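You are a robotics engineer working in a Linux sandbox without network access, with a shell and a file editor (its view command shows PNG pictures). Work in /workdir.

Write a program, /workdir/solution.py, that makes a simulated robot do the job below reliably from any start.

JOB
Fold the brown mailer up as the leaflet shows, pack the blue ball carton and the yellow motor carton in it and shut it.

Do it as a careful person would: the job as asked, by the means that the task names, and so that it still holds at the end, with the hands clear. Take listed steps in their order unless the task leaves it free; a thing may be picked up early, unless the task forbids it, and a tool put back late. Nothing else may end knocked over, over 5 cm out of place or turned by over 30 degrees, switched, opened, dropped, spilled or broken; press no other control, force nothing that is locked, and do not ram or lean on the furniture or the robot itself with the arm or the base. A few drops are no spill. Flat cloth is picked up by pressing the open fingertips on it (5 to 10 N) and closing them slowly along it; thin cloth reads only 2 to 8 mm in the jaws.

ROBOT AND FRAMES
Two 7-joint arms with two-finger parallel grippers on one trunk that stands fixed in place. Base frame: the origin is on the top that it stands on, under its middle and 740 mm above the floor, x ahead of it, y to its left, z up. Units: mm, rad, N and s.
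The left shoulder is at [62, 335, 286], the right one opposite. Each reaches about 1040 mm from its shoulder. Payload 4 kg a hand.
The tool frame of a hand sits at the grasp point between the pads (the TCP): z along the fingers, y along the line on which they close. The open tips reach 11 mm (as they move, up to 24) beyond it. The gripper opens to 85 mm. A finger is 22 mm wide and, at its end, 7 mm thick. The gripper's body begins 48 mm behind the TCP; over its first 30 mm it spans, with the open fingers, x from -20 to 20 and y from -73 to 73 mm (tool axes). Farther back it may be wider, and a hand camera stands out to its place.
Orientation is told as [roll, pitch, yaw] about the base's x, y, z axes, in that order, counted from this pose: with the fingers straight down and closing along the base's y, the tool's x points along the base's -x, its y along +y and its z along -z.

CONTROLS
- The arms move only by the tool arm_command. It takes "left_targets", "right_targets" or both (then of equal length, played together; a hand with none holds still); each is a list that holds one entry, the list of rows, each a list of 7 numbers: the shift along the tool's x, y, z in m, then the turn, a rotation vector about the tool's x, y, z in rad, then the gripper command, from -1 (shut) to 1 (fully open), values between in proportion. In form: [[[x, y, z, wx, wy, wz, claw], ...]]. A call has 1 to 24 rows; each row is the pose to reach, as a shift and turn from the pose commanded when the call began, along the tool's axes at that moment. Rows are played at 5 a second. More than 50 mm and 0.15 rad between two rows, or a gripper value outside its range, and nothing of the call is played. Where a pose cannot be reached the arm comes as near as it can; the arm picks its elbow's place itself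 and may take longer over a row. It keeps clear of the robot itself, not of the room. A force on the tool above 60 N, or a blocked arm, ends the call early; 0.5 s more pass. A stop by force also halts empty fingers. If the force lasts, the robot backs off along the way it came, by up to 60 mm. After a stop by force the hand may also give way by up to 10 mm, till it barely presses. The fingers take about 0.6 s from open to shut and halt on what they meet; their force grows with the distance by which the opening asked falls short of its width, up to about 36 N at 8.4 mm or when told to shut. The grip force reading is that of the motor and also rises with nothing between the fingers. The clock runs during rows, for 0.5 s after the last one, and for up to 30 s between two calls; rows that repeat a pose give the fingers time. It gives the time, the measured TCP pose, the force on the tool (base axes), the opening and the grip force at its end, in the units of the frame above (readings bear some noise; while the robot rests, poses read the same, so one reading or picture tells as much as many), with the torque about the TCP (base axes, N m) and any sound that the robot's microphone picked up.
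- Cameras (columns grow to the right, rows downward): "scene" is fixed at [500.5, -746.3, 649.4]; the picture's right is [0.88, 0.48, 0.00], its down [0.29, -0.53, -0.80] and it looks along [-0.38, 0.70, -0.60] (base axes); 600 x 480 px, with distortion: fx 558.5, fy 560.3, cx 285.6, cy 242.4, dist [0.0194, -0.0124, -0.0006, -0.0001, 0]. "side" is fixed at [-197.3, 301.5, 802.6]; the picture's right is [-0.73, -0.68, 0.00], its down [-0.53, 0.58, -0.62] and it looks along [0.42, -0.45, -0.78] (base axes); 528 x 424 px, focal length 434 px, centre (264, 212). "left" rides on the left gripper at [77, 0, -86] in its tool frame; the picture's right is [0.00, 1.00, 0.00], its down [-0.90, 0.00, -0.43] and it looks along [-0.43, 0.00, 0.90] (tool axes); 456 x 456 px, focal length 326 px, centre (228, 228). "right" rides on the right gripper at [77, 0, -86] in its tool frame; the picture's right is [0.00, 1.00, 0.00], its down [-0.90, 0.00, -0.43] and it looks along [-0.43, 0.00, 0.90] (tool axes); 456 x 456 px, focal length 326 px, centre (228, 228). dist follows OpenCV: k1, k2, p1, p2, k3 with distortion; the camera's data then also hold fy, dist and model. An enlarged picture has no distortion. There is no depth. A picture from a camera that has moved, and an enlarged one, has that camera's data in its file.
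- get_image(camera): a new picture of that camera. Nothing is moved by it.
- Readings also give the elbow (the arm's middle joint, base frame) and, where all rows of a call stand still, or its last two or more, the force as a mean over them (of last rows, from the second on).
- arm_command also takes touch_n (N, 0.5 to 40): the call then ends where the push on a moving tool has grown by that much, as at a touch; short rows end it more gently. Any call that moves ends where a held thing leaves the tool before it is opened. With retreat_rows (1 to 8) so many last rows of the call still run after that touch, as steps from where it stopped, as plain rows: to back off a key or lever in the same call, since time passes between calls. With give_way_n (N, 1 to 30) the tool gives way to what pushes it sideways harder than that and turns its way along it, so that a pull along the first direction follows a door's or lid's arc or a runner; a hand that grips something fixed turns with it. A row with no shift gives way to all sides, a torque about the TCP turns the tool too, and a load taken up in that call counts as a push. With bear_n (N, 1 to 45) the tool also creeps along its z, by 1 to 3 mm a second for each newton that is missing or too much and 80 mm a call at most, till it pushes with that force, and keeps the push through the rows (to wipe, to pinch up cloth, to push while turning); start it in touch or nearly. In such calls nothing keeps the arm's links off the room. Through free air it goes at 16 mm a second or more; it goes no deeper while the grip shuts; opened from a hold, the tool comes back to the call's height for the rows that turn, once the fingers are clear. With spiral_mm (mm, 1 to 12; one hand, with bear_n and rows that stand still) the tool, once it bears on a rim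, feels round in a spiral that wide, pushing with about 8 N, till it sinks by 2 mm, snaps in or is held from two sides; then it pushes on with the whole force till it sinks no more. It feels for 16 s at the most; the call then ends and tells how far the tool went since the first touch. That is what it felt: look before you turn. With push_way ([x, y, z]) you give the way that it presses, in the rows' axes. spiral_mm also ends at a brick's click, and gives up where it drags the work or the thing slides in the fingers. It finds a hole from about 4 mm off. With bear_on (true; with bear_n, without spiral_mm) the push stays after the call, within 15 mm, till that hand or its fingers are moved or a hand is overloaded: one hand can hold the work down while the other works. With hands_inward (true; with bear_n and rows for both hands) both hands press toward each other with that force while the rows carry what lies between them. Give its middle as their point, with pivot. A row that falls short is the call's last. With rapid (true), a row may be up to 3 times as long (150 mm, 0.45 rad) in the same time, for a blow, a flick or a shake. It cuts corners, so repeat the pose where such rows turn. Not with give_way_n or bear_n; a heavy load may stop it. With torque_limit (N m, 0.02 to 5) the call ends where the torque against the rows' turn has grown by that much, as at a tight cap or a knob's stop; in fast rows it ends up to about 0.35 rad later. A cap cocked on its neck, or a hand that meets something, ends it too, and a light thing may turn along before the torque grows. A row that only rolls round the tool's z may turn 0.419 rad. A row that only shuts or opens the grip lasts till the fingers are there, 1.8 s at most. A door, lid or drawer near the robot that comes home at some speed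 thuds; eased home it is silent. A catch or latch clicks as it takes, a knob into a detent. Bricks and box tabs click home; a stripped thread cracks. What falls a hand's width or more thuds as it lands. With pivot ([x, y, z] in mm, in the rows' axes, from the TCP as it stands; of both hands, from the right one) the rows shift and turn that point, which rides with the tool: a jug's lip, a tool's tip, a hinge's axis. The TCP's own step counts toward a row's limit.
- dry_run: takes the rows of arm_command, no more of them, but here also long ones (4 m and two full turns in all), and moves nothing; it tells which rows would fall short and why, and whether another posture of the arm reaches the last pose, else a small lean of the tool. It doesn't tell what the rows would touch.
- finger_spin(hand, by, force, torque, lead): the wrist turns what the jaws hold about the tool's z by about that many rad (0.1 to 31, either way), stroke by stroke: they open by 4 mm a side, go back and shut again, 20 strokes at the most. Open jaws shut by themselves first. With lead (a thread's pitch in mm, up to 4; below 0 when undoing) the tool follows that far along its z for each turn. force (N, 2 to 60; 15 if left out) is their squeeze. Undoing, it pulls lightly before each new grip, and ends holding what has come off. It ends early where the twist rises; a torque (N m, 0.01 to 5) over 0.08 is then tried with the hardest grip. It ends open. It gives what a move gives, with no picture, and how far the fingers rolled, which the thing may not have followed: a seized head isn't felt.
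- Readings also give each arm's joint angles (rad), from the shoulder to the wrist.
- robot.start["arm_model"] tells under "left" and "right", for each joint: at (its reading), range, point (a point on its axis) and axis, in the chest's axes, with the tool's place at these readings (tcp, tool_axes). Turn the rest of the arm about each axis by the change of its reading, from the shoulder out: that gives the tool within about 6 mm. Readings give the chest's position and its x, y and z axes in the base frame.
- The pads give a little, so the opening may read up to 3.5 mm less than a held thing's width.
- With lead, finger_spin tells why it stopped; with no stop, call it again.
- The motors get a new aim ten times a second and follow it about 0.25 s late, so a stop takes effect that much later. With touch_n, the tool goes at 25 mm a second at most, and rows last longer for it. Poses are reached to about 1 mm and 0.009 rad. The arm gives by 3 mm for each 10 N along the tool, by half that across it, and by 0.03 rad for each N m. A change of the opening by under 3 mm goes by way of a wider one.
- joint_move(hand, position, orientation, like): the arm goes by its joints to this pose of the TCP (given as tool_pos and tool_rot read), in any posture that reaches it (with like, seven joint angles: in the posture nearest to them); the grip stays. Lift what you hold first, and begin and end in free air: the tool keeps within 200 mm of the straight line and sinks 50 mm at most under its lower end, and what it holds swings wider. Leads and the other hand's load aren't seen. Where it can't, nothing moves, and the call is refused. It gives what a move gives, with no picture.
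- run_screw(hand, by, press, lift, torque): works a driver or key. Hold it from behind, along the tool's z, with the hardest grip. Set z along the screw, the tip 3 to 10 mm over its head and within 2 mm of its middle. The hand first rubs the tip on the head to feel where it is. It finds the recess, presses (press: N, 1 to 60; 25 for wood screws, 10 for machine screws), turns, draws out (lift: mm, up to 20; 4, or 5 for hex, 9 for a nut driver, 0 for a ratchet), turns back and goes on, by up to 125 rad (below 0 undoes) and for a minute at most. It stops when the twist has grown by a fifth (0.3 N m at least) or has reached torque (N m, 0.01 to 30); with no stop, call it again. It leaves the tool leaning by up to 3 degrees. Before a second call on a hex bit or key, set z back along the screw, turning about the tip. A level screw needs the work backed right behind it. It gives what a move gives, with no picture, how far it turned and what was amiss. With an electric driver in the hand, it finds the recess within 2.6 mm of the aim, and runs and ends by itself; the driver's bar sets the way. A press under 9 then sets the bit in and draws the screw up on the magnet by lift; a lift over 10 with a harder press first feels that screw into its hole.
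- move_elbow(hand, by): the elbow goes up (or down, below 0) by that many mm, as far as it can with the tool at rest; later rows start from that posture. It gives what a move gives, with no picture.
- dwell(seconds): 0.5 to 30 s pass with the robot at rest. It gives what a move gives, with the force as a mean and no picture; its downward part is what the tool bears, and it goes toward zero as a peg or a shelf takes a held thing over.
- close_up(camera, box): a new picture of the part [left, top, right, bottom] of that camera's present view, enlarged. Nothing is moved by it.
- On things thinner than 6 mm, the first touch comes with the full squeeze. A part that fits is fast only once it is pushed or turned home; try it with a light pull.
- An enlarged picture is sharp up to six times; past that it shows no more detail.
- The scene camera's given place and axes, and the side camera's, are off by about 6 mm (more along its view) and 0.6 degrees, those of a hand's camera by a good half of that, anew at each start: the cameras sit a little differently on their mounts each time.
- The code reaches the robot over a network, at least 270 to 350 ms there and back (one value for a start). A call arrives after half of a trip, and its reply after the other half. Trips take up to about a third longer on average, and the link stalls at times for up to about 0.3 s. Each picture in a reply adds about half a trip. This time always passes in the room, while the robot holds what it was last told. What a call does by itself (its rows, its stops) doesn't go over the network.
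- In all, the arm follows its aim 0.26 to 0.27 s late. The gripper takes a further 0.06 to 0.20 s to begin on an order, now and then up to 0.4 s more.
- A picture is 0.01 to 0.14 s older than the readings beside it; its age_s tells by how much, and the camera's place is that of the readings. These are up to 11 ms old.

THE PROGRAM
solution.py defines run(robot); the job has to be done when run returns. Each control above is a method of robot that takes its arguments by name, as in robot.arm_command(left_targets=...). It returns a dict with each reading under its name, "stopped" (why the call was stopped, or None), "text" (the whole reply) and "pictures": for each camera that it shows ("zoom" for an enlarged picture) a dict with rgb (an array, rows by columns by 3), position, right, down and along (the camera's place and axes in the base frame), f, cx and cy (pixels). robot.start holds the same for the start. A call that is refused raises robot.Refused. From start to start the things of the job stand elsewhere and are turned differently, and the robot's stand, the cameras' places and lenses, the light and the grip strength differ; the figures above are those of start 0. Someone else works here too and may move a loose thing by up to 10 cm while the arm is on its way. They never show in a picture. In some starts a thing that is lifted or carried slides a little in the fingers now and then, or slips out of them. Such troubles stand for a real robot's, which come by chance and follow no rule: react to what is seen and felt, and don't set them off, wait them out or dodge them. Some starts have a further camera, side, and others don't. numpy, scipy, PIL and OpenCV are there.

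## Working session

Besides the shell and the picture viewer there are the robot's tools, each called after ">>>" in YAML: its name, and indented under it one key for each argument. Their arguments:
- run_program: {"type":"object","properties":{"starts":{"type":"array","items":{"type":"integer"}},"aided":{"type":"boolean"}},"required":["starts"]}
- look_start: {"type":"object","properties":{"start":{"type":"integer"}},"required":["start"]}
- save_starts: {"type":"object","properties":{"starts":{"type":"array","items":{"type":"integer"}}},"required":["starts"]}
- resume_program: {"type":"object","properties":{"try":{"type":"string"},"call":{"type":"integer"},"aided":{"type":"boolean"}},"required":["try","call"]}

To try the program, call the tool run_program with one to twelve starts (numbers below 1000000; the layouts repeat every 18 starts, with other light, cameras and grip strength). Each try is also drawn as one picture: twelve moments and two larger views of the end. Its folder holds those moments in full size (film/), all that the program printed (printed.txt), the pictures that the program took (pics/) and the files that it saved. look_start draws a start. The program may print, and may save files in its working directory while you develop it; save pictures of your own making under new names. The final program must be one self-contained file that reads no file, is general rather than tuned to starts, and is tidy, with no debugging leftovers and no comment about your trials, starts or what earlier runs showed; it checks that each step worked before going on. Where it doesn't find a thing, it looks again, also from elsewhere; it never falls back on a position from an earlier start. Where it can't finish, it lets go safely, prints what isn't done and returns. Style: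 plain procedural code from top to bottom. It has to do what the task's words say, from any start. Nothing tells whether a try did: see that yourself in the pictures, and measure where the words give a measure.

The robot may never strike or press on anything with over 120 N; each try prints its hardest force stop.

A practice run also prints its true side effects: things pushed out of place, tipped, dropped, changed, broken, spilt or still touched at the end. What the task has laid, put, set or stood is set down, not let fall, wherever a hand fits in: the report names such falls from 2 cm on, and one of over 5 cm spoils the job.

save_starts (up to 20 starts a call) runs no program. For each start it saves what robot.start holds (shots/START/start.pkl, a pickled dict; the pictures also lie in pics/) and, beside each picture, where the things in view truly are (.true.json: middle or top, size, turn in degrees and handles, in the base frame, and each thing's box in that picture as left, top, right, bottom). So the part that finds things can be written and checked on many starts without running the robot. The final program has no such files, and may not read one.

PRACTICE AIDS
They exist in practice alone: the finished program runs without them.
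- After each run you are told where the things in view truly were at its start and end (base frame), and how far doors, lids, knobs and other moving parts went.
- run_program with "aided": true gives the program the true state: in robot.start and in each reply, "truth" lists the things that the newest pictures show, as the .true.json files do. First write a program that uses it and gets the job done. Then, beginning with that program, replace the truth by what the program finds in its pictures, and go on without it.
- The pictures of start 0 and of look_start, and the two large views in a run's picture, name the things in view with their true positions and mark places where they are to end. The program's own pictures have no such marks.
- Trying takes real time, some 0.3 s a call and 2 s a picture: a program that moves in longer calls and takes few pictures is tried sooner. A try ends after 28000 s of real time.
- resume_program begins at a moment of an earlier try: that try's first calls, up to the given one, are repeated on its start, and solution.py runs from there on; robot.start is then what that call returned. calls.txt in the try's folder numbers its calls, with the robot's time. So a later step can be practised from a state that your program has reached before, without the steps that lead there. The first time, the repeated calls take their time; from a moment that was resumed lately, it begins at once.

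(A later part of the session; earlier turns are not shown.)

```bash
cd /workdir; sed -n 255,330p runs/070_start1054/calls.txt | cut -c1-220; ls runs/070_start1054/pics | grep png | tr '\n' ' ' | tail -c 1400
```

```text
255 584.4 s arm_command
256 586.4 s arm_command
257 586.7 s get_image
258 587.3 s get_image
259 587.9 s get_image
260 593.0 s joint_move
261 593.4 s get_image
262 600.0 s joint_move
263 602.8 s arm_command
264 603.1 s get_image
265 605.3 s arm_command
266 607.8 s arm_command
267 609.9 s arm_command
268 612.2 s arm_command
269 616.2 s joint_move
270 618.5 s arm_command
271 620.6 s arm_command
272 622.3 s arm_command
273 623.8 s move_elbow
274 625.3 s arm_command
275 626.8 s arm_command
276 627.1 s get_image
277 627.7 s get_image
278 628.3 s get_image
279 628.9 s get_image
280 630.3 s arm_command
281 635.9 s arm_command
282 637.8 s arm_command
283 640.7 s arm_command
284 641.0 s get_image
285 641.6 s get_image
286 642.2 s get_image
287 642.7 s get_image
288 643.5 s get_image
289 644.1 s get_image
290 646.0 s arm_command
291 651.4 s joint_move
292 651.7 s get_image
293 657.3 s joint_move
294 659.4 s arm_command
295 659.8 s get_image
296 662.0 s arm_command
297 664.5 s arm_command
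298 666.9 s arm_command
299 669.1 s arm_command
300 671.6 s arm_command
301 673.7 s arm_command
302 675.8 s arm_command
303 677.7 s move_elbow
304 679.4 s arm_command
305 679.8 s get_image
306 680.3 s get_image
307 680.9 s get_image
308 681.4 s get_image
309 684.0 s arm_command
310 689.6 s arm_command
311 691.5 s arm_command
312 694.4 s arm_command
313 694.8 s get_image
314 695.4 s get_image
315 696.0 s get_image
316 698.3 s arm_command
317 700.7 s joint_move
318 703.6 s joint_move
319 704.0 s get_image
320 704.6 s get_image
321 705.1 s get_image
322 705.7 s get_image
323 709.4 s arm_command
324 713.4 s arm_command
325 717.3 s arm_command
326 719.2 s arm_command
327 720.5 s arm_command
328 723.4 s joint_move
329 723.7 s get_image
330 724.3 s get_image
g 094_scene.png 095_side.png 096_left.png 114_scene.png 115_side.png 116_left.png 117_right.png 136_scene.png 137_side.png 138_left.png 139_right.png 141_scene.png 142_side.png 143_left.png 144_right.png 150_scene.png 151_side.png 152_left.png 165_scene.png 166_side.png 167_left.png 171_scene.png 172_side.png 173_left.png 179_scene.png 180_side.png 181_left.png 182_right.png 199_scene.png 200_side.png 201_right.png 203_scene.png 204_side.png 205_right.png 221_scene.png 222_side.png 223_right.png 238_scene.png 239_side.png 240_right.png 246_scene.png 247_side.png 248_left.png 249_right.png 259_scene.png 260_side.png 261_left.png 262_right.png 281_scene.png 282_side.png 283_left.png 284_right.png 288_scene.png 289_side.png 290_left.png 292_left.png 295_left.png 308_scene.png 309_side.png 310_left.png 311_right.png 316_scene.png 317_side.png 318_left.png 319_right.png 320_scene.png 321_side.png 324_left.png 327_left.png 338_scene.png 339_side.png 340_left.png 341_right.png 346_scene.png 347_side.png 348_left.png 352_scene.png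 353_side.png 354_left.png 355_right.png 362_scene.png 363_side.png 364_left.png 365_right.png 367_right.png 369_left.png 372_scene.png 373_side.png 374_left.png 375_right.png 377_left.png 380_left.png 381_scene.png 382_side.png 383_left.png 384_right.png 388_left.png 390_left.png 392_scene.png 393_side.png 394_left.png 395_right.png 397_left.png 400_left.png 
```

```bash
cd /workdir; cat src/g_pack.py; sed -n 1,385p src/c_plan.py
```

```text
# ---------------------------------------------------------------- the cartons

LEANS = ((12, 1), (26, 1), (26, -1))    # tilts and camera sides with which a hand stays clear of the open lid
CARRY = 90.0


def carton_grip(name, tilt, camera, lift=0.0):
    """A grip across a carton, in its own frame, with the wrist leaning along its length."""
    _, wide, high = CARTONS[name]
    point = vec(-10 * sin(tilt), 0, TRAY_FLOOR + lift + high - 12.5 + 11 * sin(tilt))
    p, R, _ = tips(point, lean(tilt, U, camera * U), wide)
    return p, R, wide - 10


def is_packed(name):
    """Looks for a carton and tells whether it lies in the mailer. One that does not is in the mailer's way."""
    place = find_carton(name)
    S.packed[name] = unplaced((place * vec(1, 1, 0), np.eye(3), 0))[0]
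    S.blocks[name] = make_block(spots(grid((-45, 45), (-32, 32), [0]), place), 25)
    if (np.abs(S.packed[name][:2]) < (72, 40)).all():
        del S.blocks[name]
    else:
        del S.packed[name]
    return name in S.packed


def lid_block():
    points = spots(mailer_points(S.folds), S.place)
    return make_block(points[points[:, 2] > 70], 225)


def berth(name):
    """The place for a carton in the mailer's frame: the yellow one goes beside the blue one, or else on it."""
    if name == 'blue':
        return vec(-26, 4, -90)
    u = S.packed['blue'][0]
    return vec(next(spot for spot in (u + 56, u - 56, u) if abs(spot) < 45 or spot == u), 4, -90)


def picks(name, place, leans):
    """The ways to pick a carton up at a place, the easiest first."""
    found = []
    for hand, (tilt, camera), flip in product(HANDS, leans, (0, 180)):
        path = [above(carton_grip(name, tilt, camera)), carton_grip(name, tilt, camera, 50)]
        (margin,), (swivel,), (balls,) = ease_at(hand, path, [place + flip * Z], swivels=(0, -20, 20, -45, 45, -70, 70))
        margin = min(margin, (block_distance(balls, *lid_block()) - LINK_RADII).min() + 10)
        found.append(SimpleNamespace(hand=hand, lean=(tilt, camera), place=place + flip * Z, margin=margin,
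                                     swivel=swivel, balls=balls))
    return sorted(found, key=lambda pick: -pick.margin)


def check_carton(name, hand):
    if abs(width(hand) - CARTONS[name][1] + 1.5) > 5:
        raise Failed(f'the {name} carton is not in the fingers')


def pick_up(name, pick):
    """Looks at a carton once more from just above it, grips it and lifts it."""
    hand, grip, wide = pick.hand, carton_grip(name, *pick.lean), CARTONS[name][1]
    park(OTHER[hand], pick.balls)
    travel(hand, placed(opened(shifted(grip, 130 * Z), wide + 20), pick.place), pick.swivel)
    found = fit([take_view(hand)], name, pick.place, {}, {}, (12, 8, 5, 4))
    if found.share < 0.3 or apart(found.place, pick.place) > 25:
        raise Failed(f'the {name} carton has been moved')
    pick.place = found.place
    low = placed(grip, pick.place)
    glide(hand, [opened(shifted(low, 30 * Z), wide + 20)], step=25)
    if glide(hand, [opened(low, wide + 20)], step=4, touch_n=6) and measured(hand)[0][2] > low[0][2] + 5:
        raise Blocked(f'the fingers came down on something beside the {name} carton')
    glide(hand, [opened(S.aim[hand], wide + 4)] + [opened(S.aim[hand], grip[2])] * 3)
    check_carton(name, hand)
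    S.carrier, S.lifted = hand, name
    glide(hand, [shifted(low, 10 * Z), shifted(low, CARRY * Z)], step=15)
    check_carton(name, hand)


def carry(name, pick, goal):
    """Carries a carton low over the bench and round the lid, or high over everything if there is no such way."""
    def over_bench(places):
        return edge_distance(places * vec(1, 1, 0), S.edges) - 15

    hand, grip = pick.hand, carton_grip(name, *pick.lean, CARRY)
    start, S.blocks['lid'] = place_in(hand, grip), lid_block()
    chart = explore(start, 30, over_bench, {(hand, name): [grip]}, (hand, name))
    del S.blocks['lid']
    reached = chart.places[np.isfinite(chart.cost[1])]
    end = reached[np.argmin(apart(reached, goal))]
    places = np.vstack([start] + [leg[1][1:-1] for leg in legs_to(chart, end, (hand, name))] + [goal])
    _, swivels, balls = ease_at(hand, [above(grip), grip], places)
    park(OTHER[hand], np.vstack(balls))
    if apart(end, goal) < 70:
        lead(hand, [placed(grip, place) for place in places[1:]], 35)
    else:
        travel(hand, placed(grip, goal), swivels[-1])
    check_carton(name, hand)


def set_down(name, pick, place, most):
    """Lowers a carton until it rests, and lets go unless that is more than most mm above the bench."""
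    hand, low = pick.hand, placed(carton_grip(name, *pick.lean), place)
    glide(hand, [shifted(low, (CARRY - 10) * Z)], step=15)
    if not glide(hand, [shifted(low, -10 * Z)], step=4, touch_n=5) or measured(hand)[0][2] > low[0][2] + most:
        glide(hand, [shifted(low, CARRY * Z)], step=15)
        raise Failed(f'the {name} carton did not come to rest where it should')
    rest = opened(S.aim[hand], CARTONS[name][1] + 7)
    S.carrier, S.lifted, S.cartons[name] = None, None, place
    glide(hand, [rest] * 3)
    glide(hand, [shifted(rest, 20 * Z), shifted(rest, 160 * Z)], step=20)


def move_carton(name, pick, goal):
    """Takes a carton to the place that goal() tells. If that fails with the carton in hand, it is taken back."""
    pick_up(name, pick)
    try:
        carry(name, pick, goal())
        look(quick=True)
        set_down(name, pick, goal(), 25)
    except Failed:
        if S.carrier and width(pick.hand) > CARTONS[name][1] - 7:
            carry(name, pick, pick.place)
            set_down(name, pick, pick.place, 60)
        raise


def pack(name):
    """Puts a carton in the open mailer and checks that it lies there. One that has fallen into it is laid anew."""
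    def goal():
        return spots(berth(name)[None] * vec(1, 1, 0), S.place)[0] + (S.place[2] + berth(name)[2]) * Z

    let_go()
    fallen, S.lifted = S.lifted == name, None
    if is_packed(name) and not fallen:
        return
    options = picks(name, S.cartons[name], LEANS)
    options = [pick for pick in options if pick.margin > max(min(options[0].margin - 8, 25), -15)]
    if not options:
        raise Failed(f'no hand reaches the {name} carton')
    plan = arrange([way_of(workers=(pick.hand,), work={k: [placed(carton_grip(name, *pick.lean), berth(name))]})
                    for k, pick in enumerate(options)])
    let_go()
    move_carton(name, options[plan.key['work']], goal)
    if not is_packed(name):
        raise Failed(f'the {name} carton is not in the mailer')

# ---------------------------------------------------------------- choosing where and how to work

def shoulder(hand):
    return vec(60, 330 * SIDE[hand], 286)


def posture(hand, p, R, swivel):
    """Joint angles (rad), elbow and wrist for arrays of poses; swivel swings the elbow outward."""
    g, along = SIDE[hand], R[..., 2]
    wrist = p - HAND_LENGTH * along
    span = length(wrist - shoulder(hand))[..., None]
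    line = (wrist - shoulder(hand)) / span
    top = unit(Z - line * line[..., 2:])
    part = np.clip((UPPER_ARM ** 2 - FOREARM ** 2 + span ** 2) / (2 * span), -420, 420)
    out = top * cos(swivel) + g * np.cross(top, line) * sin(swivel)
    elbow = shoulder(hand) + line * part + out * np.sqrt(UPPER_ARM ** 2 - part ** 2)
    upper, fore = unit(elbow - shoulder(hand)), unit(wrist - elbow)
    forward = np.where(dot(upper[..., :2], line[..., :2]) < 0, -1, 1)
    q1 = np.arctan2(upper[..., 1] * forward, upper[..., 0] * forward)
    level, hinge = heading(np.degrees(q1) + 90), unit(np.cross(upper, fore))
    q3 = np.arctan2(-dot(hinge, np.cross(level, upper)), dot(hinge, level))
    below = np.cross(hinge, fore)
    bend = np.where(dot(along, below) < 0, -1, 1)
    q5 = np.arctan2(dot(along, hinge) * bend, dot(along, below) * bend)
    carried = below - (dot(below, along) / (1.0001 + dot(fore, along)))[..., None] * (fore + along)
    twist = np.arctan2(-dot(R[..., 0], np.cross(along, carried)), -dot(R[..., 0], carried))
    joints = [-g * q1, forward * np.arccos(upper[..., 2]), g * q3, np.arccos(np.clip(dot(upper, fore), -1, 1)),
              g * q5, bend * np.arccos(np.clip(dot(along, fore), -1, 1)), g * (twist - q5)]
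    return np.stack(joints, -1), elbow, wrist


LINK_RADII = vec(60, 65, 55, 55, 55, 50, 50, 45, 35, 20)


def arm_points(hand, p, R, elbow, wrist):
    """Middles of the balls, with LINK_RADII, that stand for an arm from its upper part to its fingertips."""
    along = R[..., 2]
    return np.stack([(shoulder(hand) + elbow) / 2, elbow, (2 * elbow + wrist) / 3, (elbow + 2 * wrist) / 3, wrist,
                     p - 230 * along, p - 150 * along, p - 75 * along, p - 100 * along + 70 * R[..., 0],
                     p + 5 * along], -2)


def arm_now(hand):
    p, R, _ = measured(hand)
    return arm_points(hand, p, R, np.array(S.readings[hand + '_elbow'], float), p - HAND_LENGTH * R[..., 2])


def arm_at(hand, joints):
    """For an array of joint angles (rad): the tool's places and axes, the arm's balls and how the joints move them."""
    model, R, t = S.model[hand], np.eye(3), np.tile(S.readings['chest position'], (len(joints), 1))
    points, spins = [], []
    for angle, at, point, axis in zip(joints.T, model['at'], model['point'], model['axis']):
        points.append(R @ point + t)
        R = R @ Rotation.from_rotvec(np.outer(angle - at, axis)).as_matrix()
        spins.append(R @ axis)
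        t = points[-1] - R @ point
    p, R = R @ model['tcp'] + t, R @ np.transpose(model['tool_axes'])
    slopes = np.dstack([np.cross(spins, p - points) / 1000, spins]).swapaxes(0, 1)
    return p, R, arm_points(hand, p, R, points[3], points[5]), slopes


def follow(hand, joints, p, R):
    """Joint angles and balls along several paths of rows. The elbow drifts so that the joints move the least."""
    history = []
    at, now, balls, slopes = arm_at(hand, joints)
    for goal, turned in zip(p.swapaxes(0, 1), R.swapaxes(0, 1)):
        for parts in range(int(max(length(goal - at).max() / 40, np.abs(turned - now).max() / 0.1)) + 1, 0, -1):
            miss = np.hstack([(goal - at) / 1000, Rotation.from_matrix(turned @ now.swapaxes(1, 2)).as_rotvec()])
            change = np.linalg.solve(slopes @ slopes.swapaxes(1, 2) + 1e-4 * np.eye(7), slopes @ miss[..., None])
            joints = joints + change[..., 0] / parts
            at, now, balls, slopes = arm_at(hand, joints)
        history.append((joints, balls))
    return [np.stack(part, 1) for part in zip(*history)]


def make_block(points, height):
    """An upright block of this height round these points: its sides' outward ways and offsets, and its height."""
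    corners = cv2.approxPolyDP(cv2.convexHull(points[:, :2].astype(np.float32)), 8, True)[:, 0]
    ways = heading(np.r_[bearing(np.roll(corners, -1, 0) - corners) - 90, 0, 90, 180, 270])
    return ways, (points @ ways.T).max(0), height


def block_distance(points, ways, offsets, height):
    return np.maximum((points @ ways.T - offsets).max(-1), points[..., 2] - height)


def edge_distance(points, edges):
    """How far points lie within some of the bench's edges, each given as its outward way and its offset."""
    return np.min([offset - points @ way for way, offset in edges], 0)


def post_distance(points, x, y, radius, height):
    return np.maximum(np.hypot(points[..., 0] - x, points[..., 1] - y) - radius, points[..., 2] - height)


def from_pole(points):
    """How far points lie ahead of the axis of the robot's mast, which leans back."""
    return points[..., 0] + np.interp(points[..., 2], (110, 720), (5, 155))


def mast_distance(points):
    """How far points lie from the robot's mast and its foot."""
    x, y, z = np.moveaxis(points, -1, 0)
    plate = np.sqrt((x - np.clip(x, -80, 45)) ** 2 + y ** 2 + (z - 105) ** 2) - 40
    pole = np.hypot(from_pole(points), y) - np.interp(z, (720, 790), (22, 60))
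    return np.minimum(np.minimum(plate, pole), post_distance(points, 0, 0, 55, 80))


def arm_room(hand, points):
    """The least gap between an arm and the room, the robot's feet and the mast, round which it may not reach."""
    gaps = [mast_distance(points) - vec(5, 25, 30, 25, 15, 10, 5, 5, 5, 5),
            post_distance(points, 60, -330 * SIDE[hand], 70, 360),
            edge_distance(points, S.walls) - vec(-200, 75, 45, 20, 10, 10, 10, 10, 10, 10)]
    gaps += [block_distance(points, *block) for block in S.blocks.values()]
    own = post_distance(points[..., 5:, :], 60, 330 * SIDE[hand], 60, 350) - LINK_RADII[5:]
    behind = np.unwrap(np.arctan2(points[..., 1] * SIDE[hand], from_pole(points))).max(-1) > 3.3
    return np.minimum((np.min(gaps, 0) - LINK_RADII).min(-1), own.min(-1)) - 100 * behind


def arms_gap(a, b, count=10):
    """The least gap between the first count balls of two arms; a and b are arrays of (..., poses, balls, 3)."""
    a, b = a[..., :, None, :count, None, :], b[..., None, :, None, :count, :]
    return (length(a - b) - LINK_RADII[:count, None] - LINK_RADII[:count]).min((-1, -2, -3, -4))


def by_way_of(start, stops, goal):
    """Seventeen points on each of the ways that go straight from start to a stop and straight on to goal."""
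    return np.vstack([np.linspace(start, stops, 8, endpoint=False), np.linspace(stops, goal, 9)])


def swing_costs(hand, start, stops, goal):
    """The cost of each way by the joints over one of these stops: how far the arm sweeps, and how tightly it passes."""
    paths = by_way_of(start, stops, goal)
    p, _, balls = (part.reshape(17, -1, *part.shape[1:]) for part in arm_at(hand, paths.reshape(-1, 7))[:3])
    mailer = spots(mailer_points(S.folds), S.place)
    rooms = np.array([arm_room(hand, balls), arms_gap(balls[:, :, None], arm_now(OTHER[hand])[None]) - 15,
                      3 * (edge_distance(balls, S.walls) - LINK_RADII).min(-1) - 60,
                      (block_distance(balls, *make_block(mailer, mailer[:, 2].max())) - LINK_RADII).min(-1),
                      p[..., 2] - p[[0, -1], 0, 2].min() + 60, 200 - length(p - by_way_of(p[0], p[8], p[16]))])
    toll = 1 + np.sum((np.maximum(0, 15 - rooms) / 7) ** 2, 0)
    steps = np.abs(np.diff(paths, axis=0)).max(-1) + length(np.diff(balls[:, :, 1:5], axis=0)).mean(-1) / 150
    return ((toll[1:] + toll[:-1]) / 2 * steps).sum(0)


def detours(hand, goal):
    """The stops on the three clearest ways by the joints to a posture. The straight way has none."""
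    start, (low, high) = vec(*S.readings[hand + '_joint angles']), np.transpose(S.model[hand]['range'])
    dice = np.random.default_rng(0)

    def ranked(stop, count, most):
        stops = stop + dice.normal(size=(count, 7)) * np.linspace(0, most, count)[:, None]
        stops = np.clip(stops, low + 0.03, high - 0.03)
        stops[:, 1] = np.clip(stops[:, 1], -1.2, 1.2)
        return sorted(zip(swing_costs(hand, start, stops, goal) + 1, stops), key=lambda way: way[0])

    ways = [(swing_costs(hand, start, (start + goal)[None] / 2, goal)[0], [])]
    for _, stop in ranked((start + goal) / 2, 400, 1.0)[:3]:
        for most in (0.35, 0.2):
            cost, stop = ranked(stop, 70, most)[0]
        (p,), (R,) = arm_at(hand, stop[None])[:2]
        ways.append((cost, [(p, R, stop)]))
    return [stops for _, stops in sorted(ways, key=lambda way: way[0])[:3]]


def ease(hand, p, R, swivels=(0, -20, 20), drift=False):
    """How far (about in mm) an arm stays from its limits along each of several paths, given as (paths, poses, ...).

    Returns that margin, the swivel that gives it and the arm's balls."""
    best = None
    for swivel in swivels:
        q, elbow, wrist = posture(hand, p, R, swivel)
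        span, points = length(wrist - shoulder(hand)), arm_points(hand, p, R, elbow, wrist)
        if drift:
            q, points = follow(hand, q[:, 0], p, R)
        twist = np.unwrap(q[..., 4] + q[..., 6], axis=-1)
        roll = np.abs(twist - q[..., 4] * np.minimum(1, np.abs(q[..., 5]) / 0.5))
        margin = np.min([span - 252, 730 - span, (2.02 - np.abs(q[..., 5])) * 250, (2.95 - roll) * 100,
                         (3.0 - np.abs(q[..., 0])) * 100, arm_room(hand, points)], 0).min(-1)
        margin = np.minimum(margin, 45) - 0.2 * abs(swivel)
        if best is None:
            best = margin, np.full(margin.shape, float(swivel)), points
        better = margin > best[0]
        best = (np.where(better, margin, best[0]), np.where(better, swivel, best[1]),
                np.where(better[:, None, None, None], points, best[2]))
    return best


def ease_at(hand, poses, places, **options):
    """The same for a path in the mailer's frame at each of several places."""
    origin, M = frames(places)
    p, R = np.array([pose[0] for pose in poses]), np.array([pose[1] for pose in poses])
    return ease(hand, origin[:, None] + p @ M.transpose(0, 2, 1), M[:, None] @ R, **options)


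def ease_of(hand, paths, **options):
    """The same for several paths of one length in the base frame."""
    return ease(hand, np.array([[pose[0] for pose in path] for path in paths]),
                np.array([[pose[1] for pose in path] for path in paths]), **options)


def points_room(points, places):
    """The least gap round these points of the mailer at these places. What lies flat slides under the robot's feet."""
    if len(places) > 2000:
        return np.concatenate([points_room(points, part) for part in np.array_split(places, 2)])
    every = spots(points, places)
    gaps = [(edge_distance(every, S.walls) - 10).min(-1)]
    gaps += [(block_distance(every, *block) - 5).min(-1) for block in S.blocks.values()]
    standing = every[:, points[:, 2] > 6]
    if standing.size:
        gaps += [post_distance(standing, 60, 330 * s, 55, 300).min(-1) for s in (1, -1)]
        gaps += [mast_distance(standing).min(-1)]
    return np.min(gaps, 0)


def swept(*changes):
    """The points that the mailer passes through as its folds change in these ways."""
    now = mailer_points(S.folds)
    points = np.vstack([mailer_points({**S.folds, **change}) for change in changes])
    return points[length(points[:, None] - now).min(1) > 3]


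def support(points, places):
    """How far these points of the mailer lie within the bench."""
    return edge_distance(spots(np.array(points, float), places), S.edges).min(-1)


def weight_centre():
    """The centre of the mailer's weight in its own frame, folded as it is now."""
    centres, areas = [], []
    for name, (R, t) in panel_frames(S.folds).items():
        outline = np.array(PANELS[name][3], np.float32)
        centres.append(R @ vec(*outline.mean(0), 0) + t)
        areas.append(cv2.contourArea(outline))
    return np.average(centres, 0, areas)


def footing(places):
    """The margin with which the mailer, folded as it is now, stands on the bench and clear of all else."""
    margin = support([weight_centre(), np.zeros(3)], places) - 15
    near = margin > -60
    if near.any():
        margin[near] = np.minimum(margin[near], points_room(mailer_points(S.folds), places[near]))
    return margin


def spread(count, most):
    """At most so many of the numbers below count, evenly spread."""
    return np.unique(np.linspace(0, count - 1, most).round().astype(int))


def sample(path):
    """A few poses that stand for a path and for the way down to it."""
    return [above(path[0])] + [path[i] for i in spread(len(path), 5)]


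def way_of(side=0, on_bench=((0, 0, 0),), moving=np.zeros((1, 3)), workers=HANDS, **parts):
    """A way to do a step: for each of its parts, the paths to pick from. The holder does those named hold.

    The points on_bench need the bench under them, and the moving ones need room."""
    return SimpleNamespace(side=side, on_bench=on_bench, moving=moving, workers=workers, parts=parts)


def worth(margin):
    """What a margin is worth in effort: nothing more beyond 35 mm, and much less as it gets tight."""
    return np.minimum(margin, 35) - np.maximum(0, 15 - margin) ** 2 / 4


def choose(ways, places, effort):
    """Picks the way to do a step together with the hands and the place for it, given the effort of getting there."""
    plans, effort = [], effort + sum(90 * (apart(places, place) < 70) for place in S.shunned)
    for way, worker in ((way, worker) for way in ways for worker in way.workers):
        hands = {name: OTHER[worker] if name.startswith('hold') else worker for name in way.parts}
        room = points_room(way.moving, places)
        margin = np.min([support(way.on_bench, places) + 15, room + 5, 3 * room + 5], 0).clip(None, 45)
        for name, paths in way.parts.items():
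            live = margin >= min(-10, margin.max())
            margin[live] = np.minimum(margin[live], np.max(
                [screen(hands[name], sample(path), places[live]) for path in paths.values()], 0))
        best = np.argsort(effort - worth(margin))[:40]
        plans.append(detailed(way, hands, places[best], margin[best], effort[best]))
    return max(plans, key=lambda plan: plan.score)


def detailed(way, hands, places, margin, effort):
    """Picks the path and the elbow's swivel for each part of a way at each of a few places, and then the place."""
    keys, swivels, arms, each = {}, {}, {}, np.arange(len(places))
    for name in sorted(way.parts, key=lambda name: name.startswith('hold')):
        options = way.parts[name]
        room, swivel, balls = map(np.array, zip(*(ease_at(hands[name], [above(path[0])] + path, places, drift=True)
                                                  for path in options.values())))
        balls = balls[:, :, spread(balls.shape[2], 11)]
        for other in (arms[part][:, 1:] for part in arms if hands[part] != hands[name]):
            room = np.min([room, arms_gap(balls[:, :, 1:], other, 7) + 15, arms_gap(balls[:, :, 1:], other, 5) - 15], 0)
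        held = np.array([[(hands[name], key) == (S.holder, S.grip)] for key in options])
        best = np.argmax(np.minimum(room, 30) + 10 * held + room / 1000, 0)
        keys[name], swivels[name], arms[name] = [list(options)[i] for i in best], swivel[best, each], balls[best, each]
        margin = np.minimum(margin, room[best, each])
    k = np.argmax(worth(margin) - effort)
    key, swivel, balls = ({name: picked[name][k] for name in way.parts} for picked in (keys, swivels, arms))
    return SimpleNamespace(side=way.side, place=places[k], margin=margin[k], score=worth(margin[k]) - effort[k],
                           hand=hands, key=key, swivel=swivel, balls=balls,
                           path={name: way.parts[name][key[name]] for name in key})


def screen(hand, poses, places, **options):
    """The margin of a path at many places, worked out in full only where the wrist is within reach."""
    span = length(spots(np.array([p - HAND_LENGTH * R[:, 2] for p, R, _ in poses]), places) - shoulder(hand))
    margin = np.minimum(span - 252, 730 - span).min(-1)
    near = margin > -10
    if near.any():
        margin[near] = ease_at(hand, poses, places[near], **options)[0]
    return margin


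def explore(start, spacing, room, grips, held):
    """Charts the cheapest ways to take a thing from start to the places of a lattice, changing grips where needed.

    room tells the thing's own margin at places, and grips holds a few poses for each pair of a hand and a grip.
    The chart has a layer of nodes for each of these pairs, after one for the thing that nobody holds."""
    step = vec(spacing, spacing, spacing / 2)
    cells = grid(*(np.arange((low - at) // spacing, (high - at) // spacing + 1)
                   for at, low, high in zip(start, (-200, -780), (680, 780))), np.arange(360 / step[2]))
    margin = room(start + cells * step)
    free = margin > min(-5, room(start[None])[0] - 3)
    cells, margin = cells[free], margin[free]
    places, count, first = start + cells * step, len(cells), np.argmin(length(cells))
    pairs = cKDTree(cells + vec(100, 100, 0), boxsize=(200, 200, 360 / step[2])).query_pairs(1.8, output_type='ndarray')
    span = length(wrap(places[pairs[:, 0]] - places[pairs[:, 1]]) * vec(1, 1, 1.6)) / 50
    links, layers = [], [None, *grips]
    for layer, (hand, key) in enumerate(grips, 1):
        gap = screen(hand, grips[hand, key], places, swivels=(0,))
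        if (hand, key) == held:
            gap[first] = max(gap[first], 10)
        toll = 1 + (np.maximum(0, 22 - np.minimum(gap, margin)) / 9) ** 2 + 5 * np.maximum(0, -5 - gap)
        usable = gap > -16
        twist = posture(hand, *placed(grips[hand, key][-1], places)[:2], 0.0)[0][:, 4::2].sum(-1)
        linked, nodes = usable[pairs].all(-1) & (np.ptp(twist[pairs], axis=-1) < 2), np.flatnonzero(usable)
        links += [np.column_stack([pairs[linked] + layer * count, span[linked] * toll[pairs[linked]].mean(-1)]),
                  np.column_stack([nodes, nodes + layer * count, 4 + toll[nodes]])]
    a, b, price = np.vstack(links).T
    graph = coo_matrix((price, (a.astype(int), b.astype(int))), shape=(count * len(layers),) * 2)
    cost, before = dijkstra(graph, False, first + count * (layers.index(held) if held in layers else 0), True)
    return SimpleNamespace(places=places, layers=layers, cost=cost.reshape(-1, count), before=before)


def legs_to(chart, goal, wish):
    """The charted way to the place nearest to goal, as pairs of a grip and its places.

    It ends in the wished grip if that costs little more."""
    count, k = len(chart.places), np.argmin(apart(chart.places, goal))
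    layer = chart.layers.index(wish) if wish in chart.layers else 0
    nodes, legs = [k + count * layer * (chart.cost[layer, k] < chart.cost[0, k] + 5)], []
    while chart.before[nodes[-1]] >= 0:
        nodes.append(chart.before[nodes[-1]])
    for layer, part in groupby(nodes[::-1], lambda node: node // count):
        places = chart.places[np.array(list(part)) % count]
        places[:, 2] = np.unwrap(places[:, 2], period=360)
        places[1:-1] = (places[:-2] + 2 * places[1:-1] + places[2:]) / 4
        if len(places) > 1:
            legs.append((chart.layers[layer], places))
    return legs


def park(hand, avoid):
    """Takes an idle hand to where it is clear of the other arm's balls in avoid."""
    if S.aim[hand][0][2] > CLEAR - 30 and arms_gap(arm_now(hand)[None], avoid) > 90:
        return
    poses = []
    for turn in range(-30, 91, 15):
        way = heading(SIDE[hand] * turn)
        for radius, height, tilt in ((300, 340, 0), (420, 340, 0), (480, 480, 35), (480, 800, 80)):
            p = shoulder(hand) * vec(1, 1, 0) + way * radius + Z * height
            poses.append((p, lean(tilt, -way, way + Z), S.aim[hand][2]))
    margin, swivel, balls = ease_of(hand, [[pose] for pose in poses])
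    way = np.array([length(pose[0] - S.aim[hand][0]) for pose in poses])
    i = np.argmax(worth(margin) + np.minimum(arms_gap(balls, avoid), 100) - way / 40)
    travel(hand, poses[i], swivel[i])


def stand_clear():
    """Takes both hands away from the mailer."""
    column = spots(np.linspace(400 * Z, 100 * Z, len(LINK_RADII)), S.place)
    for hand in HANDS:
        park(hand, np.array([column, arm_now(OTHER[hand])]))
```

```bash
cd /workdir; python3 - <<'E'
from PIL import Image, ImageDraw
d='runs/070_start1054/pics/'
names=['288_scene','308_scene','316_scene','320_scene','338_scene','346_scene','352_scene','362_scene','338_scene'][:8]
names=['288_scene','316_scene','338_scene','346_scene','352_scene','340_left','348_left','354_left','353_side']
W,H=500,400
im=Image.new('RGB',(W*3,H*3))
for i,n in enumerate(names):
    a=Image.open(d+n+'.png').convert('RGB'); a.thumbnail((W,H))
    ImageDraw.Draw(a).text((4,4),n,fill=(255,0,0))
    im.paste(a,(i%3*W,i//3*H))
im.save('/tmp/s1054.png')
E
```

```text
(no output)
```

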